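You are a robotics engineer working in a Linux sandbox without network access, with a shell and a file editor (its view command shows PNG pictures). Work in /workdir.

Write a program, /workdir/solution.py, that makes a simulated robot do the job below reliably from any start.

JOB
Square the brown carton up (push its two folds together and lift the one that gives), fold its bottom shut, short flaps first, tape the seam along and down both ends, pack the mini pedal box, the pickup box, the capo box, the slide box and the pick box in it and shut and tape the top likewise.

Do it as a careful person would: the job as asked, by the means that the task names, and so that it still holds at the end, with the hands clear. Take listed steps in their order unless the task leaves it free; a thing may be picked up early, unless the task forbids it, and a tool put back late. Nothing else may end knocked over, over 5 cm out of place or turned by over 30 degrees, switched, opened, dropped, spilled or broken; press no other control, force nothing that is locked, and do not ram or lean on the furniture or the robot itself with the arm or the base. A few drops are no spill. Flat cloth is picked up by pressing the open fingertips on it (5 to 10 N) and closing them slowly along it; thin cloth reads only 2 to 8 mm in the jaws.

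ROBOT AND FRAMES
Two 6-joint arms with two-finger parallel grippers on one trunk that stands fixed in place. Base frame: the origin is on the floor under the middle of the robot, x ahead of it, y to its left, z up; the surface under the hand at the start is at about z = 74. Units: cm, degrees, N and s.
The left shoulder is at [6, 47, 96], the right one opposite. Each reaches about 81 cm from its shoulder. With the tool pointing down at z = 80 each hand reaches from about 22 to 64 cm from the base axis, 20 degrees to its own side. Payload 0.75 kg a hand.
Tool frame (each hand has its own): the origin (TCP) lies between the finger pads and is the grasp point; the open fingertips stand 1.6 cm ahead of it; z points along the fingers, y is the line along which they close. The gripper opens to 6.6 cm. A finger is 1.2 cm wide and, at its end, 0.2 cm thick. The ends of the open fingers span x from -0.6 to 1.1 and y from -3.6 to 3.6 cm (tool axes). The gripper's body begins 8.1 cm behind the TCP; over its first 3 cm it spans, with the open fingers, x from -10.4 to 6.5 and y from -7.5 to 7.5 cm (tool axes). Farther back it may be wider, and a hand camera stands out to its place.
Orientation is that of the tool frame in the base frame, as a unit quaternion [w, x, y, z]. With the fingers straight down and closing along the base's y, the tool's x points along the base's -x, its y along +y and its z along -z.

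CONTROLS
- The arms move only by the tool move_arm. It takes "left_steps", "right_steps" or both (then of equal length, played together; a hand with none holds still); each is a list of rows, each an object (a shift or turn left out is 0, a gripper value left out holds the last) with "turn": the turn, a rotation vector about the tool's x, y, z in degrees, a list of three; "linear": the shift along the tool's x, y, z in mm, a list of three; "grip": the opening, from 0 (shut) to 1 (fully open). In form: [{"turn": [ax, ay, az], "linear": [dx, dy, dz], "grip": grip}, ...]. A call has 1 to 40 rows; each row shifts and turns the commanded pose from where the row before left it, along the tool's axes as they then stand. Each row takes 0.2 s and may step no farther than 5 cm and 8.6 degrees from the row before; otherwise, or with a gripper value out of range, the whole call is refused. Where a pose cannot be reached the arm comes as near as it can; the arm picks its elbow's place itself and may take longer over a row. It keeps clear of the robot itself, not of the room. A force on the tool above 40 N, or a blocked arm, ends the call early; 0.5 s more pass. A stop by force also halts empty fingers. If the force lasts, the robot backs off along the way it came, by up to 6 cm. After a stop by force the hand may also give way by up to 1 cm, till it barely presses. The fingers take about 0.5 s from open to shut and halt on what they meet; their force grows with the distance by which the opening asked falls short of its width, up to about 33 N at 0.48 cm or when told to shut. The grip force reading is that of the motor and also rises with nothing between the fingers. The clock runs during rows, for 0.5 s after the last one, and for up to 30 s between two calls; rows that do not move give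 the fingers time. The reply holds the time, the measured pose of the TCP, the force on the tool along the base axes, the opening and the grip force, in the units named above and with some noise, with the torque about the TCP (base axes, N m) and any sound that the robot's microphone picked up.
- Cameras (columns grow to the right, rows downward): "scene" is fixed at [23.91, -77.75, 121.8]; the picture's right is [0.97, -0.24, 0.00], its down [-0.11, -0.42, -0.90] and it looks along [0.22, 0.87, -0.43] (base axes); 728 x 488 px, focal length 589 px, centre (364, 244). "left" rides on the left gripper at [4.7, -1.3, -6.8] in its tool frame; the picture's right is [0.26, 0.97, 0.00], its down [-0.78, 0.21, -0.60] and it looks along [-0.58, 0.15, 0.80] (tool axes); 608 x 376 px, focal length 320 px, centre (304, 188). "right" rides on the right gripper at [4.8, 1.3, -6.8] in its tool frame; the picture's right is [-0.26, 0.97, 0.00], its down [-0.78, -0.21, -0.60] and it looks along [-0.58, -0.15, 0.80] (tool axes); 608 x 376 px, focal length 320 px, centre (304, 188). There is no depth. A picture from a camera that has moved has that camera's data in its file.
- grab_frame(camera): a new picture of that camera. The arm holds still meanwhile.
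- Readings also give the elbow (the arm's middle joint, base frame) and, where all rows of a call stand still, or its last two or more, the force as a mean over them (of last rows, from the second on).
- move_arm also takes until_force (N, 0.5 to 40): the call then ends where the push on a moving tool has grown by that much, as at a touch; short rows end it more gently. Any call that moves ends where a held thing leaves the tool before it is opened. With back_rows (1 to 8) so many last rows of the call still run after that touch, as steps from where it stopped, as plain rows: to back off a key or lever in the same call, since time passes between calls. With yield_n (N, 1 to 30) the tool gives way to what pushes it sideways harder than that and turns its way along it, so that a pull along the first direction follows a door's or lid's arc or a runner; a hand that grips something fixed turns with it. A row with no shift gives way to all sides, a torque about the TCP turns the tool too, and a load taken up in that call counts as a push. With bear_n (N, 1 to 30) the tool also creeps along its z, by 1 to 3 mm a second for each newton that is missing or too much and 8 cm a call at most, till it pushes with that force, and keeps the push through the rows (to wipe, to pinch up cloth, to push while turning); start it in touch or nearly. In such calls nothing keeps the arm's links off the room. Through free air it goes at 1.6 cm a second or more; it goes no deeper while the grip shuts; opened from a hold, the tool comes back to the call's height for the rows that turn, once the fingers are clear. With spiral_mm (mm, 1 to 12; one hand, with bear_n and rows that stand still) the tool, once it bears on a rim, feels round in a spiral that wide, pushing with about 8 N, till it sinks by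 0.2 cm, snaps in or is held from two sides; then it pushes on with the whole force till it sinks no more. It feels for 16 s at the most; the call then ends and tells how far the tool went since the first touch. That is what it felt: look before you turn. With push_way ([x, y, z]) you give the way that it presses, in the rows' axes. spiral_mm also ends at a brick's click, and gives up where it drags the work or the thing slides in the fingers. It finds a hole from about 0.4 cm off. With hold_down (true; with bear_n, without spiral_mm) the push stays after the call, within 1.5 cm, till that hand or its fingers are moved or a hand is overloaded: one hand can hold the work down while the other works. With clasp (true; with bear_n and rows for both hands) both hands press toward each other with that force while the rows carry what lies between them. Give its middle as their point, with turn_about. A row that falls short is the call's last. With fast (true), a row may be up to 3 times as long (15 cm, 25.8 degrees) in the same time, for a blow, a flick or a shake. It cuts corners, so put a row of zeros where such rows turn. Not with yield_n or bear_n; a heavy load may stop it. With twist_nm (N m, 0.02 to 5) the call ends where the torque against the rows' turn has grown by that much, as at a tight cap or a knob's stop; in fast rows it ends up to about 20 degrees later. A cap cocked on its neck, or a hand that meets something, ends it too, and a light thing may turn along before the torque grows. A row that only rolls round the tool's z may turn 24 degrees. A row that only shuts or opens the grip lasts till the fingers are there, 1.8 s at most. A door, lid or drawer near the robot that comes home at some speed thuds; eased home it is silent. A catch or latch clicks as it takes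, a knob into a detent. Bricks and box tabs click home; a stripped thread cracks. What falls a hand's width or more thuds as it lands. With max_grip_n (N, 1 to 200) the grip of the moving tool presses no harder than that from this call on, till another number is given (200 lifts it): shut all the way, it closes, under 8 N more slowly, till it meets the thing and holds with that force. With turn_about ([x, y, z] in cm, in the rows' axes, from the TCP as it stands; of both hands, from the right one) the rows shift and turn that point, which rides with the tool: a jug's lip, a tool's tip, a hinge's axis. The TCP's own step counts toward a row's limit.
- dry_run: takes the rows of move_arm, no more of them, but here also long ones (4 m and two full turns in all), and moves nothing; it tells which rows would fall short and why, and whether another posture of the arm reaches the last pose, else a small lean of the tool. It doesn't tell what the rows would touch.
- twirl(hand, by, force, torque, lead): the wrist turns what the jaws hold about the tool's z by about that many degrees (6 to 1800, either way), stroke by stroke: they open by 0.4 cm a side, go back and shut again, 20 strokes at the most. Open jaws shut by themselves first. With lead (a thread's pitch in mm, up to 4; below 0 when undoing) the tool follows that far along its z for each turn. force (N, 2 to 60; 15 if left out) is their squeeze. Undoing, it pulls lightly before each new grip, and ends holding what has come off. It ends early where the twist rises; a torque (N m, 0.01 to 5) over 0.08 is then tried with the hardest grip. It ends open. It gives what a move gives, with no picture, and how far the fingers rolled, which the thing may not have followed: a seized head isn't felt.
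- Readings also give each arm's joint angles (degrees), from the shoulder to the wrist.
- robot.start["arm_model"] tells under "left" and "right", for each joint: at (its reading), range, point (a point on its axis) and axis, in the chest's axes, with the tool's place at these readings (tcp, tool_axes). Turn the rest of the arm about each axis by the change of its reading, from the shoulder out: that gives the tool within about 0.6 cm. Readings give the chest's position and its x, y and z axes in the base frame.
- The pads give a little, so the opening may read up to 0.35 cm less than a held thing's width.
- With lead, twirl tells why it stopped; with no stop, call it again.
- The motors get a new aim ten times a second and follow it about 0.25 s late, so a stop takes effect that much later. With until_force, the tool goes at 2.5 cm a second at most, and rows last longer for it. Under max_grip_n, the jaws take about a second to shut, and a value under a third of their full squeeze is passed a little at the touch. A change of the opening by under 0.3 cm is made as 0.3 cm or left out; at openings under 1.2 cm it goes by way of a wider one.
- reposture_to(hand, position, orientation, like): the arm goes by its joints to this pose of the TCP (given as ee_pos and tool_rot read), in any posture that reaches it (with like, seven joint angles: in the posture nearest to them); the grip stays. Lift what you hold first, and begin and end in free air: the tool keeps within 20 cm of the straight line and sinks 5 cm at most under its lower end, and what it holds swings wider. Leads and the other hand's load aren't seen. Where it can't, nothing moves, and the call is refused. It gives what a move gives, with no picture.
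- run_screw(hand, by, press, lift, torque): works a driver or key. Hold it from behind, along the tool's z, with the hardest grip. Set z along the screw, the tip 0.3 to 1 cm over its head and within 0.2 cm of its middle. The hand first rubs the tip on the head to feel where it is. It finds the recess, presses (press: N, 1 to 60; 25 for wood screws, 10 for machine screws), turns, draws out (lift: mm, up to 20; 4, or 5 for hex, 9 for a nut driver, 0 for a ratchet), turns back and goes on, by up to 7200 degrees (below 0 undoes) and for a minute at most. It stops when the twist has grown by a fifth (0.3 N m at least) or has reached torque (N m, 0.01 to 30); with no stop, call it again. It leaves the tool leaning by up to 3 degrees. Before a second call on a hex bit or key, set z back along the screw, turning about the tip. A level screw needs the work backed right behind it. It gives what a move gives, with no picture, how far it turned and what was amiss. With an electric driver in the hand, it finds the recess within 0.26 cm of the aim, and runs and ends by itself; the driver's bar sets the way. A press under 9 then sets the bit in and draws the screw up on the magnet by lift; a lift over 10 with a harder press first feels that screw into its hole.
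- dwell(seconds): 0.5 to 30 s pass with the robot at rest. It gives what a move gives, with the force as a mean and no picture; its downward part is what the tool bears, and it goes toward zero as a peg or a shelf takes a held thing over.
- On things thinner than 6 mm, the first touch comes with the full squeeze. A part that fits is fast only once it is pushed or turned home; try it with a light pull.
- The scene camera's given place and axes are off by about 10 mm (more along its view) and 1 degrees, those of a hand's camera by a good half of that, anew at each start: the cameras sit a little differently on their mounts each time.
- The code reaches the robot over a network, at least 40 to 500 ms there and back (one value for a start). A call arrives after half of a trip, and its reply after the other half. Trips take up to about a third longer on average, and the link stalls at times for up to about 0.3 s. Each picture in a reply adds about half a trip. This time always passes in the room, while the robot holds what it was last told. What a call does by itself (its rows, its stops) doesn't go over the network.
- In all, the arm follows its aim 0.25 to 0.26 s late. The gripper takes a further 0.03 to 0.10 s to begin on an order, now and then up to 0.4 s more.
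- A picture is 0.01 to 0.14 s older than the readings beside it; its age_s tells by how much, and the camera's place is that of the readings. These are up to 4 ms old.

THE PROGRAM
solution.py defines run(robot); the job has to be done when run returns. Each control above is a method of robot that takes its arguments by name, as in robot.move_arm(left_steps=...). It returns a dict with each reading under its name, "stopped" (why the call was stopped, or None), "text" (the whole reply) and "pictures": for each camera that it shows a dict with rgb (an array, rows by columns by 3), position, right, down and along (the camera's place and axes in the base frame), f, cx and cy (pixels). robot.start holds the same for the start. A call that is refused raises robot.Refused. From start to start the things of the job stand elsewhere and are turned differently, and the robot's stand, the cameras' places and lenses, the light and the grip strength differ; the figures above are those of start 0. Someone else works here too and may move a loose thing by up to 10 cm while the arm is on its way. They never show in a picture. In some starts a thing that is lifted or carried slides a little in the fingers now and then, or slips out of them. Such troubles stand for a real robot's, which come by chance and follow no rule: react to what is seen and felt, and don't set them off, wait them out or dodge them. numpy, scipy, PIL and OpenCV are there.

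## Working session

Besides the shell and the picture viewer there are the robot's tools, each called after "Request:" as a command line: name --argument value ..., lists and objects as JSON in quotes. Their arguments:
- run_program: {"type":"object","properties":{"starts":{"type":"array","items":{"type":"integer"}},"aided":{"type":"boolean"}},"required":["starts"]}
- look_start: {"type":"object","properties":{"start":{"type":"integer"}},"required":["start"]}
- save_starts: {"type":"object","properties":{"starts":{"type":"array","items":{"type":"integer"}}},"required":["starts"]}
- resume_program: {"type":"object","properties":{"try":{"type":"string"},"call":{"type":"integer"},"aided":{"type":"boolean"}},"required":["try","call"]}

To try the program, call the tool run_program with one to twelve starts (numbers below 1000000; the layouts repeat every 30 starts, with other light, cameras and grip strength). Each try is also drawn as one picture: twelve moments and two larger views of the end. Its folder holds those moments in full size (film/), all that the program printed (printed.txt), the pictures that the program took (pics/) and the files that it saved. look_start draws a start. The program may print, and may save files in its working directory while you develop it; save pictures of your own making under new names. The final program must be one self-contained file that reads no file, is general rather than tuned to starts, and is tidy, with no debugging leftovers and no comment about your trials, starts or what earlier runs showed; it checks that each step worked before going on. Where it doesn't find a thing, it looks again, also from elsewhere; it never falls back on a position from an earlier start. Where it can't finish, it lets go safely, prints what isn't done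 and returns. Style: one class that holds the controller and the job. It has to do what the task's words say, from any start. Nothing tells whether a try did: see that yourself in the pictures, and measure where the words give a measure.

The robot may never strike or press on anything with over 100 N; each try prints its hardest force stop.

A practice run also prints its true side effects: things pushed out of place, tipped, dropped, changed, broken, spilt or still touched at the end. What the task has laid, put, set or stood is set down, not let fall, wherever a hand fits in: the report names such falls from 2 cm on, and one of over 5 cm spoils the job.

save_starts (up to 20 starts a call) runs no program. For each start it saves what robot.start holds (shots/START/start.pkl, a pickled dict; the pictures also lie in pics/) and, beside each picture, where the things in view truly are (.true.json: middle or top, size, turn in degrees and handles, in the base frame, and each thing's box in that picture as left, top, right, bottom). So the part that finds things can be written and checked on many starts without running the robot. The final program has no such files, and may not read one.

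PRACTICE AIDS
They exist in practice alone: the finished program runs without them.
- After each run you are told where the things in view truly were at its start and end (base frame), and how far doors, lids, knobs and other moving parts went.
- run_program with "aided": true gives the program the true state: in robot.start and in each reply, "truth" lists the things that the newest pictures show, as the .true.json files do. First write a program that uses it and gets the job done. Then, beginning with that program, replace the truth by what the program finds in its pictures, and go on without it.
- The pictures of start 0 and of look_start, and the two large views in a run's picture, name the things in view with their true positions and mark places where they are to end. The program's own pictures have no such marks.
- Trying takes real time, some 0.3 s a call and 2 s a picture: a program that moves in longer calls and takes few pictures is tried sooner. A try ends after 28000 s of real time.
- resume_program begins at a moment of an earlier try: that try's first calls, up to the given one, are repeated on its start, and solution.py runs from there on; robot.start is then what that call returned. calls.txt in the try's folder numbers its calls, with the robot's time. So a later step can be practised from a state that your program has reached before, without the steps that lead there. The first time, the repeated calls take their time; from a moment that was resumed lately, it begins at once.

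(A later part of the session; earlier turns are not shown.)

```bash
cd /workdir && cat src/a_geom.py src/b_things.py
```

```text
"""Squares a flat carton, tapes its bottom, packs five boxes in it and tapes it shut.

Units are cm, degrees, N and s. A frame is a 4 x 4 matrix, given in the base frame unless
said otherwise. Most functions take stacks of frames, so that many candidate motions can
be judged at once. A solid is a list of blocks, each a frame with its three half sizes.
"""
import itertools
import re
from functools import partial
from types import SimpleNamespace

import cv2
import numpy as np
from scipy.optimize import minimize
from scipy.spatial.transform import Rotation

HANDS = ('left', 'right')
OTHER = {'left': 'right', 'right': 'left'}
TABLE = 74.0


class Trouble(Exception):
    """A step could not be planned, or did not work."""


# ---------------------------------------------------------------- geometry

def vec(*values):
    return np.array(values, float)


def norm(v):
    return np.linalg.norm(v, axis=-1)


def unit(v):
    return v / norm(v)[..., None]


def sin(degrees):
    return np.sin(np.radians(degrees))


def cos(degrees):
    return np.cos(np.radians(degrees))


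def atan(y, x):
    return np.degrees(np.arctan2(y, x))


def wrap(degrees, period=360):
    return (degrees + period / 2) % period - period / 2


def grid(*ranges):
    """All combinations of the values, as columns that broadcast against a row of waypoints."""
    return [values.reshape(-1, 1).astype(float) for values in np.meshgrid(*ranges, indexing='ij')]


def shift(x=0.0, y=0.0, z=0.0):
    offset = np.stack(np.broadcast_arrays(x, y, z), -1)
    frame = np.zeros(offset.shape[:-1] + (4, 4)) + np.eye(4)
    frame[..., :3, 3] = offset
    return frame


def turn(axis, degrees):
    i, j = {'x': (1, 2), 'y': (2, 0), 'z': (0, 1)}[axis]
    frame = np.zeros(np.shape(degrees) + (4, 4)) + np.eye(4)
    frame[..., i, i] = frame[..., j, j] = cos(degrees)
    frame[..., j, i] = sin(degrees)
    frame[..., i, j] = -frame[..., j, i]
    return frame


def stand(x, y, z, yaw):
    return shift(x, y, z) @ turn('z', yaw)


def lean(toward, degrees):
    """A tool that points down and leans its tips along the bearing `toward`.

    Its jaws close across that bearing, and its camera is on the low side.
    """
    return turn('z', toward) @ turn('y', 180 - np.asarray(degrees))


def origin(frame):
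    return frame[..., :3, 3]


def yaw_of(frame):
    return atan(frame[..., 1, 0], frame[..., 0, 0])


def invert(frame):
    back = np.zeros_like(frame)
    back[..., :3, :3] = np.swapaxes(frame[..., :3, :3], -1, -2)
    back[..., :3, 3:] = -back[..., :3, :3] @ frame[..., :3, 3:]
    back[..., 3, 3] = 1
    return back


def apply(frame, points):
    return points @ np.swapaxes(frame[..., :3, :3], -1, -2) + frame[..., None, :3, 3]


def step_frame(step):
    """The frame of a shift and a rotation vector, six numbers in all."""
    frame = shift(*step[:3])
    frame[:3, :3] = Rotation.from_rotvec(step[3:], degrees=True).as_matrix()
    return frame


def step_between(a, b):
    """The shift and the rotation vector from a to b, in the axes of a."""
    change = invert(a) @ b
    return np.r_[origin(change), Rotation.from_matrix(change[:3, :3]).as_rotvec(degrees=True)]


def part_way(path, share):
    """The frame at a share of the way along a path."""
    leg = min(int(share * (len(path) - 1)), len(path) - 2)
    return path[leg] @ step_frame(step_between(path[leg], path[leg + 1]) * (share * (len(path) - 1) - leg))


def glide(start, goal, share):
    """A level frame at a share of the way from one to another."""
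    x, y, z = (start[k, 3] + (goal[k, 3] - start[k, 3]) * share for k in range(3))
    return stand(x, y, z, yaw_of(start) + wrap(yaw_of(goal) - yaw_of(start)) * share)


def ramp(*values, count=5):
    """Evenly spaced values from each of the given ones to the next."""
    return np.interp(np.arange((len(values) - 1) * count + 1) / count, np.arange(len(values)), values)


def join(*paths):
    """Paths, or stacks of candidate paths, one after the other."""
    paths = [path if path.ndim > 2 else path[None] for path in paths]
    stack = np.broadcast_shapes(*[path.shape[:-3] for path in paths])
    return np.concatenate([np.broadcast_to(path, stack + path.shape[-3:]) for path in paths], -3)


def block(frame, *size):
    return frame, vec(*size) / 2


def moved(frame, solid):
    return [(frame @ part, half) for part, half in solid]


def distance(points, solid):
    """How far the points are from a solid; below zero inside it."""
    nearest = np.full(points.shape[:-1], 99.0)
    for frame, half in solid:
        out = np.abs(apply(invert(frame), points)) - half
        x, y, z = out[..., 0], out[..., 1], out[..., 2]
        gap = np.sqrt(np.maximum(x, 0) ** 2 + np.maximum(y, 0) ** 2 + np.maximum(z, 0) ** 2)
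        nearest = np.minimum(nearest, gap + np.minimum(np.maximum(np.maximum(x, y), z), 0))
    return nearest


def outline(solid, spacing=2.5):
    """Points along the edges of a solid."""
    points = []
    for frame, half in solid:
        shares = np.array(list(itertools.product(*[np.linspace(-1, 1, int(2 * h / spacing) + 2) for h in half])))
        points.append(apply(frame, shares[(np.abs(shares) == 1).sum(1) >= 2] * half))
    return np.vstack(points)


# ---------------------------------------------------------------- the arms

SHOULDER = {'left': vec(6, 47, 96), 'right': vec(6, -47, 96)}
JOINT_SIGN = {'left': vec(-1, 1, 1, -1, 1, -1), 'right': np.ones(6)}
UPPER_ARM, FOREARM, HAND = vec(5.95, 0, 30), 30.0, 19.97
# The wrist is kept bent one way, so that no move runs through its singular posture.
JOINT_LOW = vec(-174, -103, 3, -174, 6, -174.5)
JOINT_HIGH = vec(174, 69, 177, 174, 122, 174.5)
OPEN = 6.6
# The tool's frame, seen from the middle of the fingertips.
TIPS = shift(-0.25, 0, -1.6)
PLATFORM = [block(shift(-1.5, 0, 64.8), 40, 200, 40)]

# Balls (x, y, z, radius) that fill a finger, from its face outward, and the rest of the left hand.
FINGER_BALLS = np.array(
    [(x, y, z, r) for xs, y, z, r in [((-0.2, 0.7), 0.15, 1.35, 0.25), ((-0.4, 0.75), 0.38, 0.5, 0.4),
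                                      ((-0.65, 0.85), 0.67, -0.6, 0.65), ((-0.95, 0.95), 1.0, -2, 0.95),
                                      ((-1.7, 0, 1.3), 1.35, -4.2, 1.3), ((-1, 1), 1.4, -6.4, 1.35)] for x in xs])
PALM_BALLS = np.array(
    [(x, y, -9.2, 1.25) for x in (-1.8, 1.4) for y in np.linspace(-6.4, 6.4, 8)]
    + [(x, y, z, r) for x, z, r in [(-1.2, -11.7, 2.2), (-5.3, -12.4, 1.2), (-8, -12.2, 1.6), (-10.2, -11.3, 1.6)]
       for y in (-1, 1)]
    + [(4.9, -1.9, -8.6, 1.4), (4.9, -0.7, -8.6, 1.4)] + [(0, 0, z, 3.8) for z in (-15.5, -18, -20)])


def arm_frames(hand, q):
    """The frames of the elbow and of the tool at these joint angles."""
    q = np.moveaxis(q, -1, 0)
    elbow = stand(*SHOULDER[hand], q[0]) @ turn('y', q[1]) @ shift(*UPPER_ARM) @ turn('y', q[2])
    return elbow, elbow @ stand(0, 0, FOREARM, q[3]) @ turn('y', q[4]) @ stand(0, 0, HAND, q[5])


def forward(hand, q):
    return arm_frames(hand, q)[1]


def wrist_of(tool):
    return origin(tool) - tool[..., :3, 2] * HAND


def inverse(hand, tool):
    """The joint angles for a frame of the tool; those of a stretched arm where it is out of reach."""
    x, y, z = np.moveaxis(wrist_of(tool) - SHOULDER[hand], -1, 0)
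    out, upper, crank = np.hypot(x, y), norm(UPPER_ARM), atan(UPPER_ARM[0], UPPER_ARM[2])
    bend = np.degrees(np.arccos(np.clip((out ** 2 + z ** 2 - upper ** 2 - FOREARM ** 2) / (2 * upper * FOREARM), -1, 1)))
    base, lift = atan(y, x), atan(out, z) - atan(FOREARM * sin(bend), upper + FOREARM * cos(bend)) - crank
    m = turn('y', -lift - bend - crank) @ turn('z', -base) @ tool
    return np.stack([base, lift, bend + crank, atan(m[..., 1, 2], m[..., 0, 2]),
                     atan(np.hypot(m[..., 0, 2], m[..., 1, 2]), m[..., 2, 2]), atan(m[..., 2, 1], -m[..., 2, 0])], -1)


def lag(q, drive):
    """How far the soft joints stay behind their aims: through friction against the way they are driven, and by sagging."""
    forearm = sin(q[1] + q[2])
    load = sin(q[1] + 11) + 0.67 * forearm
    return drive * vec(0.14, 0.53 + 0.43 * abs(load), 0.43, 0.15, 0.25, 0.15) - vec(0, 1.13 * load, 0.42 * forearm, 0, 0, 0)


def slack(hand, paths):
    """How far paths stay from the limits of the arm, in cm; five degrees count as one."""
    q = inverse(hand, paths)
    limits = np.minimum(q - JOINT_LOW, JOINT_HIGH - q).min(-1) / 5
    reach = 60.4 - norm(wrist_of(paths) - SHOULDER[hand])
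    jumps = np.abs(np.diff(q, axis=-2)).max((-1, -2), initial=0) > 150
    # The housing on the back of the hand can meet the forearm.
    toward_arm = -0.76 * sin(q[..., 4]) * cos(q[..., 5]) - 0.65 * cos(q[..., 4])
    housing = 13.4 * np.sqrt(1 - np.clip(toward_arm, 0, 1) ** 2) - 6
    return np.minimum(np.minimum(limits, reach), housing).min(-1) - 20 * jumps


def hand_balls(hand, opening):
    """The balls of a hand in the tool's frame. Those of the fingertips come first."""
    finger = FINGER_BALLS + vec(0, opening / 2, 0, 0)
    fingers = np.stack([finger, finger * vec(1, -1, 1, 1)], 1).reshape(-1, 4)
    return np.vstack([fingers, PALM_BALLS * vec(1, 1 if hand == 'left' else -1, 1, 1)])


def arm_balls(hand, q, balls):
    """The centres and radii of the balls of a hand, and of more balls along its arm."""
    elbow, tool = arm_frames(hand, q)
    elbow, shares = origin(elbow)[..., None, :], np.linspace(0, 1, 7)[:-1, None]
    links = [elbow + (end - elbow) * shares for end in (wrist_of(tool)[..., None, :], SHOULDER[hand])]
    return np.concatenate([apply(tool, balls[:, :3])] + links, -2), np.r_[balls[:, 3], [3.8] * 6, [4.5] * 6]


def read_tool(hand, reading):
    w, x, y, z = reading[hand + '_tool_rot']
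    frame = shift(*reading[hand + '_ee_pos'])
    frame[:3, :3] = Rotation.from_quat([x, y, z, w]).as_matrix()
    return frame


def read_joints(hand, reading):
    return vec(*reading[hand + '_joint angles'])[[0, 1, 3, 4, 5, 6]] * JOINT_SIGN[hand]


def read_camera(picture):
    u, _, vt = np.linalg.svd(np.column_stack([picture['right'], picture['down'], picture['along']]))
    frame = shift(*picture['position'])
    frame[:3, :3] = u @ vt
    return frame


# Where each arm waits, clear of the work.
REST = {hand: inverse(hand, shift(34, 38 * side, 108) @ lean(0, 0)) for hand, side in zip(HANDS, (1, -1))}


# ---------------------------------------------------------------- the things

# Each box's size, its colour, and its spot in the carton: along, across and above the floor.
BOXES = {
    'pickup box': SimpleNamespace(size=vec(9.2, 4.6, 3.2), colour=(175, 22, 0.3), spot=(6.4, 0, 0)),
    'slide box': SimpleNamespace(size=vec(7, 3.2, 3.2), colour=(3, 10, 0.52), spot=(-6, -3.4, 0)),
    'pick box': SimpleNamespace(size=vec(5.8, 3.6, 2), colour=(50, 9, 0.58), spot=(-6, 4, 0)),
    'mini pedal box': SimpleNamespace(size=vec(10.2, 5.2, 4.4), colour=(24, 10, 0.66), spot=(0, 0, 0)),
    'capo box': SimpleNamespace(size=vec(8, 3.8, 2.4), colour=(277, 25, 0.24), spot=(0, 0, 4.4))}
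TRAY_FLOOR = TABLE + 0.4
TRAY = [block(shift(0, 0, 0.2), 32, 19, 0.4)] + [
    part for side in (1, -1) for part in (block(shift(15.7 * side, 0, 0.6), 0.6, 19, 1.2),
                                          block(shift(0, 9.2 * side, 0.6), 32, 0.6, 1.2))]
# The leaflet, from the middle of its foot: the sheet that leans back, and the space under it.
LEAFLET = [block(turn('y', -53) @ shift(16.5, 0, -4), 34, 43, 8), block(shift(14, 0, 5), 12, 43, 10)]

# The tape gun lies on its side: x runs from the handle to the roller, and the roll is on the side of y.
GUN_MIDDLE = TABLE + 2.9
GUN_HANDLE = [block(shift(-9, -1.6, 0), 12.8, 2.2, 3.2)]
GUN_HEAD = [block(stand(3.4, 0.9, 0, yaw), 10.6, 4.4, 5.8) for yaw in (0, 45, 90, 135)] + [
    block(shift(11.5, -3.8, 0), 7.2, 4.8, 5.8)]
ROLLER, ROLLER_RADIUS = shift(14, -5.05, 0), 1.2
# Lifted by its handle, the gun turns in the fingers till the handle meets the hand.
GUN_DROOP = 59

# The carton's frame lies in the middle of its tube, with x along the long walls and z toward the
# upper flaps. The walls count counterclockwise from the long one on the side of -y.
CARD, FLAP = 0.36, 8.1
HALF_LENGTH, HALF_WIDTH = 11.0, 8.0
HINGE_HEIGHT = (5.05, 4.7, 5.05, 4.7)
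ON_FLAPS, ON_BOTTOM = TABLE + 5.05 + FLAP, TABLE + 5.05 + CARD / 2
# The roller's way over the carton, in outline: along the seam, above it, and the gun's pitch.
SEAM = vec(17, 10, 5, -4, -12, -12, -15, -18), vec(-5, 0, 1, 1, 1, -5.5, -4.5, 5), vec(102, 102, 92, 65, 35, 30, 65, 65)


def gun_grip(slant, skew=0):
    """The tool's frame on the gun's handle."""
    return shift(-5, -1.6, 0.3) @ lean(skew, slant) @ turn('z', 180)


def seam_tools(carton_frame, gun_in_hand, along, above, pitch):
    """The tool's frames that bring the roller to places along the seam, reckoned from the shut flaps' face."""
    roller = carton_frame @ shift(along, 0, HINGE_HEIGHT[0] + CARD / 2 + above) @ turn('y', pitch) @ turn('x', 90)
    return roller @ invert(ROLLER) @ invert(gun_in_hand)


def new_carton(frame, shear=90.0, upper=(0, 0, 0, 0), lower=(0, 0, 0, 0)):
    """A carton whose walls meet at the angle `shear`, with its flaps folded in by the given angles."""
    return SimpleNamespace(frame=frame, shear=shear, upper=list(upper), lower=list(lower))


def changed(thing, **changes):
    return SimpleNamespace(**{**vars(thing), **changes})


def lying_carton(ground, shear):
    """The carton on its front wall, whose middle is the origin of `ground`."""
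    return new_carton(ground @ turn('x', 90) @ shift(HALF_WIDTH * cos(shear), CARD + HALF_WIDTH * sin(shear)), shear)


def ground_of(carton):
    return carton.frame @ invert(lying_carton(np.eye(4), carton.shear).frame)


def wall_frame(carton, k):
    """The middle of a wall, with y pointing inward."""
    across = shift(HALF_LENGTH) @ turn('z', carton.shear) if k % 2 else shift(
        -HALF_WIDTH * cos(carton.shear), -HALF_WIDTH * sin(carton.shear))
    return carton.frame @ turn('z', 180 * (k // 2)) @ across @ shift(0, -CARD / 2)


def flap_frame(carton, k, angle, lower=False):
    """The hinge of a flap, with z along the flap and y to its inner side."""
    return wall_frame(carton, k) @ turn('y', 180 * lower) @ shift(0, 0, HINGE_HEIGHT[k]) @ turn('x', -np.asarray(angle))


def carton_solid(carton, without=()):
    """The walls and the flaps, but for the upper flaps that are named."""
    solid = []
    for k in range(4):
        width = 2 * (HALF_WIDTH if k % 2 else HALF_LENGTH)
        solid.append(block(wall_frame(carton, k), width, CARD, 2 * HINGE_HEIGHT[k]))
        for lower, angle in ((False, carton.upper[k]), (True, carton.lower[k])):
            if lower or k not in without:
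                solid.append(block(flap_frame(carton, k, angle, lower) @ shift(0, 0, FLAP / 2), width - 0.6, CARD, FLAP))
    return solid
```

```bash
cd /workdir && cat src/d_control.py src/e_look.py
```

```text
# The balls of a hand that may touch the work, and the clearance beyond which more is of no use.
TIP_BALLS, AMPLE = 16, 2.0
SHORTLIST = 16


def Move(pose, choices, course, opening, cost=0.0):
    """What a hand is to do: pose(*choices, *course) gives a path of tool frames for each choice."""
    return SimpleNamespace(pose=pose, choices=choices, course=course, opening=opening, cost=cost)


def worth(room):
    """What so much clearance or slack is worth to the planner."""
    return np.minimum(room, AMPLE) + 10 * np.clip(room - 0.5, -0.5, 0)


class CartonPacker:
    """The controller of the two arms, and the job."""

    def __init__(self, robot):
        self.robot = robot
        self.reading = robot.start
        self.errors = {hand: np.zeros(12) for hand in HANDS}
        self.mount = {hand: invert(read_tool(hand, robot.start)) @ read_camera(robot.start['pictures'][hand])
                      for hand in HANDS}
        self.command = {hand: read_tool(hand, robot.start) for hand in HANDS}
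        self.aim = {hand: self.joints(hand) for hand in HANDS}
        self.drive = {hand: np.zeros(6) for hand in HANDS}
        self.opening = {hand: OPEN for hand in HANDS}
        self.load = {hand: None for hand in HANDS}
        self.carton = self.gun = self.tray = self.leaflet = self.table = None
        self.boxes = {}

    # ------------------------------------------------------------ the controller

    def joints(self, hand):
        """The true joint angles, from the last reading."""
        coarse, fine = read_joints(hand, self.reading), inverse(hand, read_tool(hand, self.reading))
        return (fine if np.abs(fine - coarse).max() < 0.3 else coarse) + self.errors[hand][:6]

    def tool(self, hand):
        return forward(hand, self.joints(hand))

    def aimed(self, hand):
        return forward(hand, self.aim[hand])

    def width(self, hand):
        return self.reading[hand + '_grip_width']

    def command_for(self, hand, q, drive):
        """The frame to command so that the soft joints come to rest at q."""
        return forward(hand, q - self.errors[hand][:6] + lag(q, drive))

    def rows(self, hand, track):
        """Rows of move_arm along a track of joint angles, each with the state that it leads to."""
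        command, q, drive = self.command[hand], self.aim[hand], self.drive[hand]
        for goal in track:
            drive, q = np.clip(drive + (goal - q) / 0.15, -1, 1), goal
            step = step_between(command, self.command_for(hand, q, drive))
            step[:3] *= min(1, 4.95 / (norm(step[:3]) + 1e-9))
            step[3:] *= min(1, 8.5 / (norm(step[3:]) + 1e-9))
            command = command @ step_frame(step)
            yield {'linear': (step[:3] * 10).tolist(), 'turn': step[3:].tolist()}, (command, q, drive)

    def play(self, tracks, openings=None, rest=0, free=False, **feel):
        """Runs joint tracks of equal length, and then `rest` rows that stand still.

        After a move through free air the commanded frames are reckoned anew from the readings.
        """
        openings = dict(openings or {})
        count = max([len(track) for track in tracks.values()], default=0)
        tracks = {hand: list(tracks.get(hand, [self.aim[hand]] * count)) for hand in {*tracks, *openings}}
        for hand, track in tracks.items():
            track += [track[-1] if track else self.aim[hand]] * rest
        self.opening.update(openings)
        done, count = 0, count + rest
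        while done < count:
            steps = {hand: list(self.rows(hand, track[done:done + 40])) for hand, track in tracks.items()}
            for hand, opening in openings.items():
                steps[hand][0][0]['grip'] = min(1.0, opening / OPEN)
            openings = {}
            self.reading = self.robot.move_arm(**{hand + '_steps': [row for row, _ in steps[hand]] for hand in steps}, **feel)
            stop, played = self.reading['stopped'], min(40, count - done)
            row = re.search(r'row (\d+)', stop or '')
            played = max(1, min(played, int(row.group(1)))) if row else played
            for hand in steps:
                self.command[hand], self.aim[hand], self.drive[hand] = steps[hand][played - 1][1]
            done += played
            if stop:
                self.command = {hand: read_tool(hand, self.reading) for hand in HANDS}
                if 'left the tool' in stop and all(self.load[hand] is None or self.width(hand) > 0.15 for hand in HANDS):
                    count += 1
                    for track in tracks.values():
                        track.append(track[-1])
                    continue
            elif 'out of reach' in self.reading['text']:
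                stop = 'a hand fell short of its aim'
                self.command.update({hand: read_tool(hand, self.reading) for hand in tracks})
            if stop:
                for hand in HANDS:
                    self.aim[hand], self.drive[hand] = self.joints(hand), np.zeros(6)
                raise Trouble(stop)
        if free:
            for hand in tracks:
                self.command[hand] = self.command_for(hand, self.joints(hand), self.drive[hand])

    def follow(self, paths, step=1.2, swing=6.0, **options):
        """Takes the tools together through their waypoints, at most `step` cm and `swing` degrees a row."""
        paths = {hand: join(self.aimed(hand), path) for hand, path in paths.items()}
        stations, shares = np.linspace(0, 1, max(len(path) for path in paths.values())), []
        for start, end in zip(stations, stations[1:]):
            legs = [step_between(part_way(path, start), part_way(path, end)) for path in paths.values()]
            count = int(max(max(norm(leg[:3]) / step, norm(leg[3:]) / swing) for leg in legs) + 0.999) or 1
            shares += list(np.linspace(start, end, count + 1)[1:])
        frames = {hand: [part_way(path, share) for share in shares] for hand, path in paths.items()}
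        for hand in paths:
            if slack(hand, np.array(frames[hand])) < -0.15:
                raise Trouble(f'the {hand} arm cannot follow its path')
        self.play({hand: inverse(hand, np.array(frames[hand])) for hand in paths}, **options)

    def grip(self, **openings):
        self.play({}, openings, rest=3)

    def wait(self, seconds):
        self.reading = self.robot.dwell(seconds=seconds)

    def picture(self, hand):
        """A new picture of a hand's camera, with the frames of the tool and the camera."""
        picture = self.robot.grab_frame(camera=hand)['pictures'][hand]
        coarse, fine = read_joints(hand, self.reading), inverse(hand, read_camera(picture) @ invert(self.mount[hand]))
        shot = SimpleNamespace(hand=hand, rgb=picture['rgb'], focal=picture['f'], mount=self.mount[hand],
                               centre=vec(picture['cx'], picture['cy']) - 0.5, opening=self.width(hand),
                               joints=fine if np.abs(fine - coarse).max() < 1 else coarse)
        self.place_shot(shot)
        return shot

    def place_shot(self, shot):
        shot.tool = forward(shot.hand, shot.joints + self.errors[shot.hand][:6])
        shot.camera = camera_frame(shot, self.errors[shot.hand])

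    # ------------------------------------------------------------ the planner

    def solids(self):
        """What stands about, by name."""
        solids = {'table': [block(shift(60, 0, TABLE - 10), 200, 300, 20)], 'platform': PLATFORM}
        for name, frame, solid in (('gun', self.gun, GUN_HEAD), ('handle', self.gun, GUN_HANDLE),
                                   ('tray', self.tray, TRAY), ('leaflet', self.leaflet, LEAFLET)):
            if frame is not None:
                solids[name] = moved(frame, solid)
        if self.carton is not None:
            solids['carton'] = carton_solid(self.carton)
        solids.update({name: [block(frame, *BOXES[name].size)] for name, frame in self.boxes.items()})
        return solids

    def around(self, *skip):
        return [part for name, solid in self.solids().items() if name not in skip for part in solid]

    def balls(self, hand, opening=None):
        """The balls of a hand, with those of what it holds."""
        balls, load = hand_balls(hand, self.opening[hand] if opening is None else opening), self.load[hand]
        return balls if load is None else np.vstack([balls, np.c_[load, np.full(len(load), 0.3)]])

    @staticmethod
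    def clearance(hand, q, balls, solids):
        """How far an arm keeps from the solids, and from those that only its fingertips may touch."""
        centres, radii = arm_balls(hand, q, balls)
        low, high = centres.reshape(-1, 3).min(0), centres.reshape(-1, 3).max(0)
        nearest = np.full(q.shape[:-1], 9.0)
        for solid, first in zip(solids, (0, TIP_BALLS)):
            near = [(frame, half) for frame, half in solid
                    if norm(origin(frame) - np.clip(origin(frame), low, high)).min() < norm(half) + 8]
            nearest = np.minimum(nearest, (distance(centres[..., first:, :], near) - radii[first:]).min(-1))
        return nearest

    @staticmethod
    def apart(q, balls):
        """How far the two arms keep from each other, less the room that the robot insists on."""
        (a, radii_a), (b, radii_b) = (arm_balls(hand, q[hand], balls[hand]) for hand in HANDS)
        squares = (a * a).sum(-1)[..., None] + (b * b).sum(-1)[..., None, :] - 2 * a @ np.swapaxes(b, -1, -2)
        return (np.sqrt(np.maximum(squares, 0)) - radii_a[:, None] - radii_b).min((-1, -2)) - 2

    def judge(self, hand, paths, opening, cost, mind_other, touch=(), skip=(), **instead):
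        """The best candidate paths: for each its score, the least clearance or slack that it leaves, and its index.

        The fingertips may touch the solids named in `touch`, those in `skip` do not count, and
        further arguments replace solids by name. Hopeless candidates are not looked at closely.
        """
        solids = {name: solid for name, solid in {**self.solids(), **instead}.items() if name not in skip}
        groups = [[part for name in solids if (name in touch) == touched for part in solids[name]]
                  for touched in (False, True)]
        balls, other = self.balls(hand, opening), OTHER[hand]
        cost, rooms = np.ravel(cost) + np.zeros(len(paths)), slack(hand, paths)
        best = []
        for batch in np.array_split(np.argsort(cost - worth(rooms)), len(paths) * paths.shape[1] // 400 + 1):
            if not len(batch) or len(best) == SHORTLIST and worth(rooms[batch[0]]) - cost[batch[0]] < max(best[-1][0], -25):
                break
            q = inverse(hand, paths[batch])
            room = self.clearance(hand, q, balls, groups)
            if mind_other:
                room = np.minimum(room, self.apart({hand: q, other: self.aim[other]}, {hand: balls, other: self.balls(other)}))
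            room = np.minimum(room.min(-1), rooms[batch])
            best = sorted(best + list(zip(worth(room) - cost[batch], room, batch)), reverse=True)[:SHORTLIST]
        return best

    def weigh(self, moves, mind_other=True, **options):
        """The best choice for the move of one hand, or for those of both together, and the room that it leaves."""
        paths = {hand: move.pose(*move.choices, *move.course) for hand, move in moves.items()}
        ranked = [self.judge(hand, paths[hand], move.opening, move.cost, mind_other and len(moves) == 1, **options)
                  for hand, move in moves.items()]
        balls = {hand: self.balls(hand, move.opening) for hand, move in moves.items()}
        best = SimpleNamespace(score=-np.inf)
        for entries in itertools.product(*ranked):
            scores, rooms, indices = zip(*entries)
            if sum(scores) > best.score:
                q = {hand: inverse(hand, paths[hand][i]) for hand, i in zip(moves, indices)}
                gap = self.apart(q, balls).min() if len(moves) == 2 else AMPLE
                score = sum(scores) + worth(gap + 1) - AMPLE + min(worth(gap), 0)
                if score > best.score:
                    best = SimpleNamespace(score=score, room=min(*rooms, gap), poses={
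                        hand: partial(move.pose, *[column[i] for column in move.choices])
                        for (hand, move), i in zip(moves.items(), indices)})
        return best

    def plan(self, purpose, *variants, **options):
        """For each hand, the function from points of its course to frames, in the best of the variants."""
        best = max((self.weigh(moves, **options) for moves in variants), key=lambda found: found.score)
        if best.room < 0.1:
            raise Trouble(f'there is no room to {purpose}')
        return best.poses

    @staticmethod
    def joint_track(hand, stations, step=3.6, swing=7.5):
        """Joint angles from station to station, so close that each makes a row."""
        track = []
        for start, goal in zip(stations, stations[1:]):
            tools = forward(hand, start + (goal - start) * np.linspace(0, 1, 9)[:, None])
            change = invert(tools[:-1]) @ tools[1:]
            turned = np.degrees(np.arccos(np.clip(np.trace(change, axis1=1, axis2=2) / 2 - 1, -1, 1)))
            count = int(max(8 * norm(origin(change)).max() / step, 8 * turned.max() / swing,
                            np.abs(goal - start).max() / 9)) + 1
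            track += list(start + (goal - start) * np.arange(1, count + 1)[:, None] / count)
        return np.array(track)

    def route(self, hand, goal, balls, other_q):
        """A clear track to a goal, by way of raised poses where need be, or None."""
        start, solids, other, legs = self.aim[hand], [self.around()], OTHER[hand], {}

        def room(q):
            return np.minimum(self.clearance(hand, q, balls, solids),
                              self.apart({hand: q, other: other_q}, {hand: balls, other: self.balls(other)}))

        def stations(q):
            up, back, inward = grid((0, 7, 15, 26), (0, 8), (0, 12))
            home = unit((SHOULDER[hand] + vec(20, 0, 0) - origin(forward(hand, q))) * vec(1, 1, 0))
            tools = shift(inward * home[0], inward * home[1], up) @ forward(hand, q) @ shift(0, 0, -back)
            return [q] + list(inverse(hand, tools[1:][slack(hand, tools[1:]) > 0])[:, 0])

        def clear(a, b):
            key = (*a, *b)
            if key not in legs:
                track = self.joint_track(hand, [a, b], 2.0, 5.0)
                places = origin(forward(hand, track))
                need = np.minimum.reduce([np.full(len(track), 2.5)] + [
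                    level + norm(places - place) / 6 for level, place in ends])
                legs[key] = (room(track) >= need).all()
            return legs[key]

        ends = [(room(q) - 0.4, origin(forward(hand, q))) for q in (start, goal)]
        ways = [[start, a, b, goal] for a in stations(start) for b in stations(goal)]
        ways += [[start, a, REST[hand], b, goal] for _, a, b, _ in ways]
        for way in sorted(ways, key=lambda way: norm(np.diff(way, axis=0) * vec(2, 2, 1.5, 1, 1, 0.7)).sum()):
            way = [start] + [b for a, b in zip(way, way[1:]) if b is not a]
            if all(clear(a, b) for a, b in zip(way, way[1:])):
                return self.joint_track(hand, way)
        return None

    def travel(self, goals, openings=None, rest=0):
        """Takes the hands through free air to frames or to joint angles, together where they can."""
        goals = {hand: goal if goal.ndim == 1 else inverse(hand, goal) for hand, goal in goals.items()}
        balls = {hand: self.balls(hand, max(self.opening[hand], (openings or {}).get(hand, 0))) for hand in HANDS}
        for order in itertools.permutations(goals):
            where, tracks = dict(self.aim), {}
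            for hand in order:
                tracks[hand] = self.route(hand, goals[hand], balls[hand], where[OTHER[hand]])
                if tracks[hand] is None:
                    break
                where[hand] = goals[hand]
            else:
                count = max(len(track) for track in tracks.values())
                even = {hand: track[np.minimum(np.arange(count), len(track) - 1)] for hand, track in tracks.items()}
                gaps = self.apart({**self.aim, **even}, balls)
                if len(tracks) == 1 or gaps.min() > min(3, gaps[-1] - 0.2):
                    return self.play(even, openings, rest, free=True)
                for hand in order:
                    self.play({hand: tracks[hand]}, openings if hand == order[0] else None, rest, free=True)
                return None
        raise Trouble('there is no clear way for the ' + ' and '.join(goals) + ' hand')


    # ------------------------------------------------------------ looking

    def calibrate(self):
        """Surveys the table, and finds the errors of the arms' readings from what the pictures have in common."""
        shots = []
        for pair in SURVEY:
            self.travel({hand: vec(*q) for hand, q in zip(HANDS, pair)}, rest=1)
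            shots += [self.picture(hand) for hand in HANDS]
        found = [features(shot) for shot in shots]
        for rough, blur in ((True, 20), (False, 2)):
            errors, points, counts = adjust_bundle(shots, self.errors, *feature_tracks(shots, found, rough), blur)
            for hand in HANDS:
                self.aim[hand] = self.aim[hand] + (errors[hand] - self.errors[hand])[:6]
            self.errors = errors
            for shot in shots:
                self.place_shot(shot)
        self.see_table(shots, points)

    def look_at(self, place, hands=HANDS, span=40, slants=(25, 40)):
        """Pictures of a place, from poses near to where the hands are."""
        moves = {}
        for hand in hands:
            def pose(bearing, slant, roll, reach, mount=self.mount[hand]):
                camera = shift(*place) @ lean(bearing, slant) @ turn('z', roll) @ turn('x', -7) @ shift(0, 0, -reach)
                return camera @ invert(mount)

            choices = grid(range(0, 360, 20), slants, range(0, 360, 30), (span, 1.2 * span))
            way = norm(inverse(hand, pose(*choices)) - self.aim[hand])
            moves[hand] = Move(pose, choices, (), OPEN, way / 200 + choices[3] / span)
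        poses = self.plan('look', moves)
        self.travel({hand: poses[hand]()[0] for hand in hands},
                    {hand: OPEN for hand in hands if self.load[hand] is None}, rest=1)
        return [self.picture(hand) for hand in hands]

    def look_at_carton(self):
        self.see_carton(self.look_at(origin(self.carton.frame)))

    def look_at_gun(self):
        self.see_gun(self.look_at(origin(self.gun), ('right',), span=32, slants=(10, 25)))

    def look_at_held_gun(self):
        """Shows the gun to the left camera, to find how it sits in the fingers."""
        def show(x, y, bearing, pitch):
            return stand(x, y, 112, bearing) @ turn('y', pitch) @ turn('x', 90) @ invert(self.gun_in_hand)

        choices = grid((34, 42), (-22, -32), (-60, -40, -20), (70, 90))
        show = self.plan('show the tape gun', {'right': Move(show, choices, (), 2.2)})['right']
        self.travel({'right': show()[0]}, rest=1)
        middle = origin(self.tool('right') @ self.gun_in_hand @ shift(5))
        self.see_held_gun(self.look_at(middle, ('left',), span=34, slants=(55, 70)))
```

```bash
cd /workdir && cat src/f_job.py
```

```text
    # ------------------------------------------------------------ squaring the carton up

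    @staticmethod
    def stop_pose(ground, bearing, slant, roll, gap=0, up=0):
        """The left hand with its shut fingertips on the table, as a stop for the left fold."""
        edge = ground @ shift(-HALF_LENGTH - gap, 0, up + 0.4 * sin(slant))
        return edge @ lean(bearing, slant) @ shift(0.2) @ turn('z', roll) @ TIPS

    def squaring_place(self):
        """Where the flat carton is to lie, so that the left hand finds room between it and the boxes."""
        yaw = np.clip(yaw_of(ground_of(self.carton)), -94, -84)

        def stop(x, y, bearing, roll, gap):
            return self.stop_pose(stand(x, y, TABLE, yaw), bearing, 42, roll, gap)

        x, y, bearing, _ = choices = grid(range(27, 44, 2), np.arange(-31, -7, 1.5), (-14, 0, 14), (-90, 90))
        room = self.room_for(stand(x, y, TABLE, yaw), outline([block(shift(8, 0, 1), 38, 26, 0)]), 'carton', 'gun', 'handle')
        cost = np.hypot(x - 38, y + 11) / 20 + (bearing / 35) ** 2 + np.maximum(2 - room[:, None], 0)
        move = Move(stop, choices, (vec(1.5),), 0, cost)
        found = self.plan('square the carton up', {'left': move}, skip=('carton', 'table'), mind_other=False)['left']
        return stand(found.args[0][0], found.args[1][0], TABLE, yaw)

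    def make_room(self):
        """Drags the gun aside if it is in the way of the flat carton, or of the right hand at its fold."""
        goal, flat = self.squaring_place(), carton_solid(lying_carton(np.eye(4), 2))
        swept = moved(glide(ground_of(self.carton), goal, ramp(0.2, 1)), flat) + moved(goal, [block(shift(29, 0, 3), 8, 8, 6)])
        guns = shift(0, -np.arange(0, 25.0))[:, None] @ self.gun
        room = distance(apply(guns, outline(GUN_HEAD + GUN_HANDLE)), swept).min((1, 2))
        away = np.argmax(np.minimum(room, 2.5) - np.arange(len(room)) / 1000)
        if away > 1:
            self.drag_gun(guns[away, 0])

    def slide_carton(self, goal, at=10, loops=2, radius=2):
        """Presses two fingertips on the flat carton and draws it over the table."""
        start = ground_of(self.carton)

        def press(bearing, slant, roll, share, up):
            swirl = shift(radius * sin(360 * loops * share), radius * (cos(360 * loops * share) - 1) / 2)
            tips = glide(start, goal, share) @ swirl @ shift(at, 0, 1.2 + 0.6 * sin(slant) + up)
            return tips @ lean(bearing, slant) @ turn('z', roll) @ TIPS

        _, slant, _ = choices = grid(range(0, 360, 30), (0, 12, 24, 36), (0, 180))
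        move = Move(press, choices, (vec(0, 0, 0.5, 1, 1), vec(6, 0, 0, 0, 6)), OPEN, slant / 40)
        (hand, press), = self.plan('slide the carton', *[{hand: move} for hand in HANDS], skip=('carton',), touch=('table',)).items()
        self.park(OTHER[hand])
        self.begin({hand: press}, OPEN, 0, 6)
        self.follow({hand: press(0, vec(1, 0.2))})
        self.follow({hand: press(ramp(0, 1, count=32), 0.2)}, rest=1, bear_n=8)
        self.note('slid')
        self.follow({hand: press(1, 6)}, step=2.5, free=True)
        self.carton = lying_carton(goal, 2)

    def place_flat_carton(self):
        for _ in range(3):
            goal = self.squaring_place()
            off = step_between(ground_of(self.carton), goal)
            if norm(off[:2]) < 2.2 and abs(off[5]) < 4:
                break
            self.slide_carton(goal)
            self.look_at_carton()

    def square_up(self, height=0.0, squeeze=1.25, full=True):
        """Pushes the two folds together, lifts the right one, and carries it so far over that the walls stay upright.

        The folds give only to the very edges of the fingertips, set level with their creases.
        """
        ground, opening = ground_of(self.carton), 4.0

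        def lifter(aside, roll, shear, gap=0, up=0, sink=0):
            side = 2 * HALF_WIDTH - sink
            edge = ground @ shift(HALF_LENGTH + side * cos(shear) + gap, aside, CARD + side * sin(shear) + height + up)
            return edge @ lean(180, 16) @ shift(-opening / 2) @ turn('z', roll) @ TIPS

        stops, lifters = grid(range(-21, 36, 7), (40, 44), (-90, 90)), grid((-1, 0, 1), (-90, 90))
        shears = vec(2, 2, 45, 82, 82, 105, 135)
        moves = {'left': Move(partial(self.stop_pose, ground), stops, (vec(1.5, 1, 0, 0, 3, 12, 14), vec(6, 0, 0, 0, 6, 12, 16)), 0,
                              np.abs(stops[0]) / 40 - stops[1] / 20),
                 'right': Move(lifter, lifters, (shears, vec(1, 0, 0, 0, 0, 0, 0), vec(6, 0, 0, 0, 0, 0, 0)), opening,
                               np.abs(lifters[0]) / 4)}
        poses = self.plan('square the carton up', moves, touch=('table', 'carton'), carton=carton_solid(lying_carton(ground, shears)))
        stop, lifter = poses['left'], poses['right']

        def span():
            """How far the two fingertips' edges are apart."""
            edges = [self.tool(hand) @ invert(pose[0]) @ ground @ edge for hand, pose, edge in (
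                ('left', stop(0, 0), shift(-HALF_LENGTH, 0, 0.27)), ('right', lifter(0), shift(27, 0, CARD + height)))]
            self.note('edges', *[origin(invert(ground) @ edge)[::2] for edge in edges])
            return norm(origin(edges[0] - edges[1]))

        self.travel({'left': stop(1.5, 6)[0], 'right': lifter(2, 1.5, 6)[0]}, {'left': 0, 'right': opening})
        self.follow({'left': stop(vec(1.5, 1.1), vec(1.8, 0.8)), 'right': lifter(2, vec(1.5, 1.1), vec(1.6, 0.6))}, rest=1, free=True)
        self.follow({'left': stop(0.7, -0.4), 'right': lifter(2, 0.7)}, step=0.3, rest=1)
        span()
        self.follow({'left': stop(-squeeze, -0.4), 'right': lifter(2, -squeeze)}, step=0.4, rest=1)
        flat = span()
        self.follow({'left': stop(-ramp(squeeze, 0.5), -0.4), 'right': lifter(ramp(2, 30), -ramp(squeeze, 0.5))}, step=0.6, rest=1)
        opened = span() < max(flat, 37.5) - 0.6
        self.note('opened', opened)
        if opened and full:
            shears = ramp(30, 56, 82, count=6)
            self.follow({'left': stop(-0.2, -0.3), 'right': lifter(shears, 0, 0, 0.7)})
            self.note('upright')
            self.follow({'left': stop(vec(1, 3, 12, 14), vec(0.5, 6, 12, 16))}, step=2.5, free=True)
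            self.note('left gone')
            self.follow({'right': lifter(ramp(82, 138, count=12), 0, 0, 0.7)})
            self.note('over')
            self.wait(10)
            self.follow({'right': lifter(ramp(138, 84, count=12), 0, 0, ramp(0.7, 0, count=12))}, step=1.5)
            self.follow({'right': lifter(84, vec(1, 2), vec(1.5, 6))}, step=2, free=True)
            self.carton = lying_carton(ground, 82)
            return True
        self.follow({'left': stop(vec(-0.3, -0.2, 1), vec(-0.3, -0.3, 0.3)), 'right': lifter(vec(15, 3, 3), vec(-0.3, -0.2, 1))})
        self.follow({'left': stop(1, 6), 'right': lifter(3, 1, 6)}, step=2.5, free=True)
        return opened

    # ------------------------------------------------------------ standing it up and closing it

    def room_for(self, frames, points, *skip):
        """How far a thing, given by points in its frame, keeps from the rest along each of its paths."""
        return distance(apply(frames, points), self.around('table', *skip)).min((-1, -2))

    def work_place(self, height):
        """Where the carton is to stand: on the table, clear of the other things, and handy for taping."""
        x, y, yaw = grid(np.arange(30, 48.0), np.arange(-28, -3.0), range(-55, -24, 5))
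        frames = stand(x, y, height, yaw)
        corners = apply(frames, outline([block(shift(0, 0, TABLE + 7 - height), 23, 17, 14)], 5))
        solids = self.around('table', 'carton') + moved(self.gun_home, GUN_HEAD + GUN_HANDLE)
        room = np.minimum(distance(corners, solids).min((1, 2)) - 1.5, corners[..., 0].min((1, 2)) - self.table[0] + 1)
        reach = slack('right', seam_tools(frames, invert(gun_grip(GUN_DROOP)), *SEAM))
        cost = np.hypot(x - 37, (y + 14) / 1.5) + np.abs(yaw + 40) / 5
        return frames[np.argmax(10 * np.minimum(room, 1.5) + 10 * np.minimum(reach, 1.5) - cost[:, 0]), 0]

    def stand_up(self):
        """Takes the carton by its uppermost bottom flap, and stands it on its top flaps."""
        start, goal, carton = self.carton.frame, self.work_place(ON_FLAPS), self.carton
        heading, points = yaw_of(start), outline(carton_solid(changed(carton, frame=np.eye(4))))

        def carried(half_turns, lift, share):
            tilt, moving = 90 * np.clip(1.1 - share / 0.6, 0, 1), np.clip((share - 0.1) / 0.8, 0, 1)
            height = (ON_FLAPS - TABLE) * cos(tilt) + (start[2, 3] - TABLE) * sin(tilt)
            x, y = (start[k, 3] + (goal[k, 3] - start[k, 3]) * moving for k in (0, 1))
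            yaw = heading + (yaw_of(goal) + 180 * half_turns - heading) * np.clip((share - 0.2) / 0.7, 0, 1)
            return stand(x, y, TABLE + height + lift * np.minimum(1, 10 * np.minimum(share, 1 - share)), yaw) @ turn('x', tilt)

        def pinch(half_turns, lift, along, skew, pitch, roll, share, back=0):
            flap = flap_frame(changed(carton, frame=carried(half_turns, lift, share)), 2, -pitch * np.clip(1 - 4 * share, 0, 1))
            return flap @ shift(along, 0, FLAP - 2.3) @ turn('y', 180 + skew) @ turn('z', roll) @ shift(0, 0, -back)

        choices = grid((-1, 0, 1), (3, 10), (-5, 0, 5), range(-50, 51, 20), (0, 7, 14), (0, 180))
        half_turns, lift, along, skew, pitch, _ = choices
        shares = np.linspace(0, 1, 11)
        tight = np.clip(1.5 - self.room_for(carried(half_turns, lift, shares[1:-1]), points, 'carton'), 0, 9)[:, None]
        cost = 2 * tight + lift / 30 + np.abs(along) / 8 + np.abs(skew) / 100 + pitch / 14 + np.abs(half_turns) / 5
        move = Move(pinch, choices, (np.r_[0, shares, 1], np.r_[7, 0 * shares, 7]), 4, cost)
        self.park('left')
        pinch = self.plan('stand the carton up', {'right': move}, skip=('carton',))['right']
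        self.travel({'right': pinch(0, 7)[0]}, {'right': 4})
        self.follow({'right': pinch(0)}, rest=1)
        self.grip(right=0)
        self.note('pinch', self.width('right'))
        if not 0.1 < self.width('right') < 0.9:
            raise Trouble('the flap is not between the fingers')
        self.follow({'right': pinch(np.linspace(0, 1, 41))}, step=1.8, rest=2)
        self.note('stood', self.width('right'))
        self.grip(right=4)
        self.follow({'right': pinch(1, 8)}, step=2, free=True)
        self.carton = new_carton(goal, 85)

    def park(self, *hands):
        self.travel({hand: REST[hand] for hand in hands})

    def both(self, poses, *course):
        return {hand: pose(*course) for hand, pose in poses.items()}

    def begin(self, poses, opening, *course):
        """Takes the hands through free air to a point of their course."""
        self.travel({hand: pose(*course)[0] for hand, pose in poses.items()}, dict.fromkeys(poses, opening))

    def flap_tip(self, k, angle, along, reach, out, up):
        """A level frame by the outer face of an upper flap, with x toward the middle of the carton."""
        carton = changed(self.carton, shear=90)
        tip = origin(flap_frame(carton, k, angle) @ shift(along, -0.4 - out, reach))
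        return stand(tip[..., 0], tip[..., 1], tip[..., 2] + up, yaw_of(wall_frame(carton, k)) + 90)

    def with_flaps(self, walls, angles):
        """The carton's solid as two of its upper flaps go through the angles."""
        return carton_solid(changed(self.carton, upper=[angles if k in walls else a for k, a in enumerate(self.carton.upper)]))

    def fold_short_flaps(self):
        """Pushes both short flaps in together, and so far down that they come to rest about level."""
        first = min(self.carton.upper[1::2])

        def push(k, tilt, slant, more, roll, angle, out=0, up=0):
            tip = self.flap_tip(k, angle, 0, np.interp(angle, (60, 120, 150), (6, 4.5, 3.3)), out, up)
            return tip @ turn('x', tilt) @ lean(0, slant + more * np.interp(angle, (90, 135), (1, 0))) @ turn('z', roll) @ TIPS

        tilt, slant, more, roll = choices = grid((-18, -9, 0, 9, 18), (3, 8, 13, 17, 22), (0, 18), (-90, 0, 90, 180))
        # Leaning farther, the finger's tapered side would meet the crease.
        cost = 9 * (slant > np.select([roll == 0, roll == 180], [22, 17], 13)) + np.abs(tilt) / 40 + slant / 60
        course = vec(first, first, first, 50, 95, 142), vec(3, 3, 0, 0, 0, 0), vec(6, 0, 0, 0, 0, 0)
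        moves = {hand: Move(partial(push, k), choices, course, 0, cost) for hand, k in zip(HANDS, (3, 1))}
        poses = self.plan('fold the short flaps', moves, touch=('carton',), carton=self.with_flaps((1, 3), course[0]))
        self.begin(poses, 0, first, 3, 6)
        self.follow(self.both(poses, first, vec(3, 0)), step=1.5)
        self.follow(self.both(poses, ramp(first, 165, count=18)), step=1)
        self.wait(10)
        self.note('shorts')
        self.follow(self.both(poses, ramp(165, 60, count=7)), step=1.5)
        self.follow(self.both(poses, 60, 2, 6), step=2.5, free=True)
        self.carton = changed(self.carton, shear=90, upper=[self.carton.upper[0], 85, self.carton.upper[2], 85])

    def fold_long_flaps(self):
        """Pushes both long flaps down together, and holds them till their creases have set."""
        first = min(self.carton.upper[::2])

        def push(k, along, bearing, slant, roll, angle, out=0, up=0):
            return self.flap_tip(k, angle, along * (1 - k), 6.3, out, up) @ lean(bearing, slant) @ turn('z', roll) @ TIPS

        bearing, slant, _ = choices = grid(range(-100, 101, 20), (20, 32, 44, 54), (-90, 0, 90, 180))
        course = vec(first, first, first, 45, 90), vec(2, 2, 0, 0, 0), vec(6, 0, 0, 0, 0)
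        variants = [{hand: Move(partial(push, k, along), choices, course, 0, abs(along) / 10 + np.abs(bearing) / 300)
                     for hand, k in zip(HANDS, (2, 0))} for along in (0, -4)]
        poses = self.plan('fold the long flaps', *variants, touch=('carton',), carton=self.with_flaps((0, 2), course[0]))
        self.begin(poses, 0, first, 2, 6)
        self.follow(self.both(poses, first, vec(2, 0)), step=1.5)
        self.follow(self.both(poses, ramp(first, 35, count=7)), step=0.8, rest=12)
        self.note('half')
        self.follow(self.both(poses, ramp(35, 106, count=8)), step=1)
        self.wait(10)
        self.note('longs')
        self.follow(self.both(poses, ramp(106, 35)), step=1.5)
        self.follow(self.both(poses, 35, 2, 5), step=2.5, free=True)
        self.carton = changed(self.carton, upper=[53, self.carton.upper[1], 53, self.carton.upper[3]])

    # ------------------------------------------------------------ the tape gun

    def drag_gun(self, goal):
        """Takes the gun by its handle and draws it over the table."""
        def take(slant, skew, roll, share, back=0):
            way = origin(goal) - origin(self.gun)
            gun = shift(share * way[0], share * way[1]) @ self.gun
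            return gun @ gun_grip(slant, skew) @ turn('z', roll) @ shift(0, 0, -back)

        slant, skew, _ = choices = grid((0, 10), (-10, 0, 10), (0, 180))
        move = Move(take, choices, (vec(0, 0, 1, 1), vec(8, 0, 0, 8)), 5.4, np.abs(skew) / 8)
        take = self.plan('move the tape gun', {'right': move}, skip=('gun', 'handle'), touch=('table',))['right']
        self.grasp_handle(take)
        self.follow({'right': take(1)}, rest=1)
        self.grip(right=5.4)
        self.gun = take(1)[0] @ turn('z', -take.args[2][0]) @ invert(gun_grip(take.args[0][0]))
        self.follow({'right': take(1, 8)}, step=2.5, free=True)

    def grasp_handle(self, take):
        self.travel({'right': take(0, 8)[0]}, {'right': 5.4})
        self.follow({'right': take(0)}, step=1.5, rest=1)
        self.grip(right=0)
        self.note('handle', self.width('right'))
        if not 1.7 < self.width('right') < 2.6:
            raise Trouble('the handle is not between the fingers')

    def plan_tilt(self, gun, purpose):
        """The right hand's way to the gun's handle, and on with it till the gun hangs against the hand."""
        def take(slant, skew, share, back=0, up=0):
            skewed = gun @ gun_grip(0, skew) @ invert(gun_grip(0))
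            tilted = skewed @ shift(15.2, 0, -2.9) @ turn('y', 40 * share) @ shift(-15.2, 0, 2.9)
            return shift(0, 0, up) @ tilted @ gun_grip(slant + (GUN_DROOP - slant) * share) @ shift(0, 0, -back)

        slant, skew = choices = grid((0, 8, 16, 24), range(-15, 16, 5))
        course = vec(0, 0, 0.5, 1, 1), vec(8, 0, 0, 0, 0), vec(0, 0, 0, 0, 8)
        load, self.load['right'] = self.load['right'], None
        try:
            move = Move(take, choices, course, 5.4, np.abs(skew) / 12 - slant / 60)
            return self.plan(purpose, {'right': move}, skip=('gun', 'handle'), touch=('table',))['right']
        finally:
            self.load['right'] = load

    def lift_gun(self):
        take = self.plan_tilt(self.gun, 'take the tape gun')
        self.grasp_handle(take)
        self.follow({'right': join(take(ramp(0, 1, count=8)), take(1, 0, 8))}, step=1.5, rest=2, free=True)
        self.gun = None
        self.hold_gun(gun_grip(GUN_DROOP))

    def hold_gun(self, grip):
        self.gun_in_hand = invert(grip)
        self.load['right'] = outline(moved(self.gun_in_hand, GUN_HEAD + GUN_HANDLE), 5)

    def lay_gun_down(self, goal):
        """Sets the gun's head on the table, and lowers the handle, which turns in the fingers."""
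        take = self.plan_tilt(goal, 'lay the tape gun down')
        self.travel({'right': take(1, 0, 8)[0]})
        self.follow({'right': take(ramp(1, 0, count=8))}, step=1, rest=2)
        self.note('laid')
        self.load['right'], self.gun = None, goal
        self.grip(right=5.4)
        self.follow({'right': take(0, 8)}, step=2, free=True)

    def gun_tools(self, *course):
        return seam_tools(self.carton.frame, self.gun_in_hand, *course)

    def tape_seam(self):
        """Tapes up one end, along the seam and down the other end, while the left hand holds the carton."""
        top, end = self.carton.frame @ shift(0, 0, HINGE_HEIGHT[0] + CARD / 2), HALF_LENGTH + CARD + ROLLER_RADIUS
        shut = carton_solid(changed(self.carton, upper=[90] * 4))

        def hold(along, aside, bearing, slant, roll, up, back=0):
            return top @ shift(along, aside, up) @ lean(bearing, slant) @ shift(0, 0, -back) @ turn('z', roll) @ TIPS

        def roll_along(*course):
            return Move(lambda _, *course: self.gun_tools(*course)[None], grid((0,)), course, 2.2)

        choices = grid((-7, -5, -3), (0,), (-30, -15, 0, 15), (25, 35, 45, 55), (0, 180))
        first = {'left': Move(hold, choices, (vec(8, 4, 0, 0, 0, 7), vec(0, 0, 0, 0, 0, 8)), 5.9,
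                              np.abs(choices[0] + 3) / 8 + np.abs(choices[2]) / 40),
                 'right': roll_along(vec(20, 20, end + 2, end + 2, 5, 5), vec(0, 0, -5, 3, 3, 3), vec(*[100] * 4, 92, 92))}
        choices = grid((-4, 0, 4), (6.5,), range(-130, 1, 15), (35, 45, 55), (0, 90, 180, 270))
        second = {'left': Move(hold, choices, (vec(4, 0, 0, 0, 0, 0), vec(6, 0, 0, 0, 0, 0)), 0, np.abs(choices[0]) / 8),
                  'right': roll_along(vec(5, 5, -4, -end, -end - 2.5, -end - 5), vec(3, 3, 3, 3.5, -4.5, 0), vec(92, 92, 65, 35, 30, 65))}
        hold, brace = (self.plan(purpose, moves, touch=('carton',), carton=shut)['left']
                       for purpose, moves in (('hold the flaps shut', first), ('hold the carton', second)))

        def roll(*points, step=0.8):
            course = [ramp(*values, count=3) for values in zip(*points)]
            self.follow({'right': self.gun_tools(*course)}, step=step, swing=4)
            self.note('roll', points[-1])

        self.travel({'left': hold(8)[0], 'right': self.gun_tools(20, 0, 100)}, {'left': 5.9})
        self.follow({'left': hold(4)}, step=1)
        self.follow({'left': hold(0.3)}, step=0.7, openings={'left': 2.9})
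        self.follow({'left': hold(-2.2)}, step=0.7, rest=1)
        self.carton = changed(self.carton, upper=[90] * 4)
        self.note('held')
        roll((end + 3, -5.5, 102), (end, -5.5, 102), step=1.5)
        roll((end - 3.4, -5.5, 102), (end - 3.4, -0.3, 102))
        roll((end - 2.2, 0.5, 102), (end - 1.8, 0.7, 100), (5, 0.6, 92))
        self.follow({'left': hold(vec(2, 7), vec(0, 8))}, step=1.5, free=True)
        self.travel({'left': brace(4, 6)[0]}, {'left': 0})
        self.follow({'left': brace(vec(3, -1.5))}, step=1, rest=1)
        roll((5, 0.6, 92), (-4, 0.6, 65), (-end + 1.2, 0.6, 38))
        roll((-end + 0.4, 0.2, 35), (-end + 0.4, -0.8, 33), (-end + 1.5, -1, 32), (-end + 1.5, -5.5, 30))
        self.cut(roll, end)
        self.follow({'left': brace(vec(2, 4), vec(0, 6))}, step=2, free=True)

    def cut(self, roll, end):
        roll((-end + 1, -5.5, 30), (-end - 1.5, -5, 50), (-end - 2.5, -4.5, 65))
        roll((-end - 2.5, -4.5, 65), (-end - 5, 0, 65))
        roll((-end - 5, 0, 65), (-end - 6, 6, 65))

    # ------------------------------------------------------------ the job

    def steps(self):
        look = self.look_at_carton
        return [('calibrate', self.calibrate), ('room', self.make_room), ('place', self.place_flat_carton), ('square', self.square_up),
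                ('look1', look), ('stand', self.stand_up), ('look2', look), ('short', self.fold_short_flaps), ('look3', look),
                ('long', self.fold_long_flaps), ('lookgun', self.look_at_gun), ('gun', self.lift_gun), ('inhand', self.look_at_held_gun), ('look4', lambda: self.see_carton(self.look_at(origin(self.carton.frame), ('left',)))),
                ('tape', self.tape_seam), ('down', lambda: self.lay_gun_down(self.gun_home)), ('look5', look)]
```

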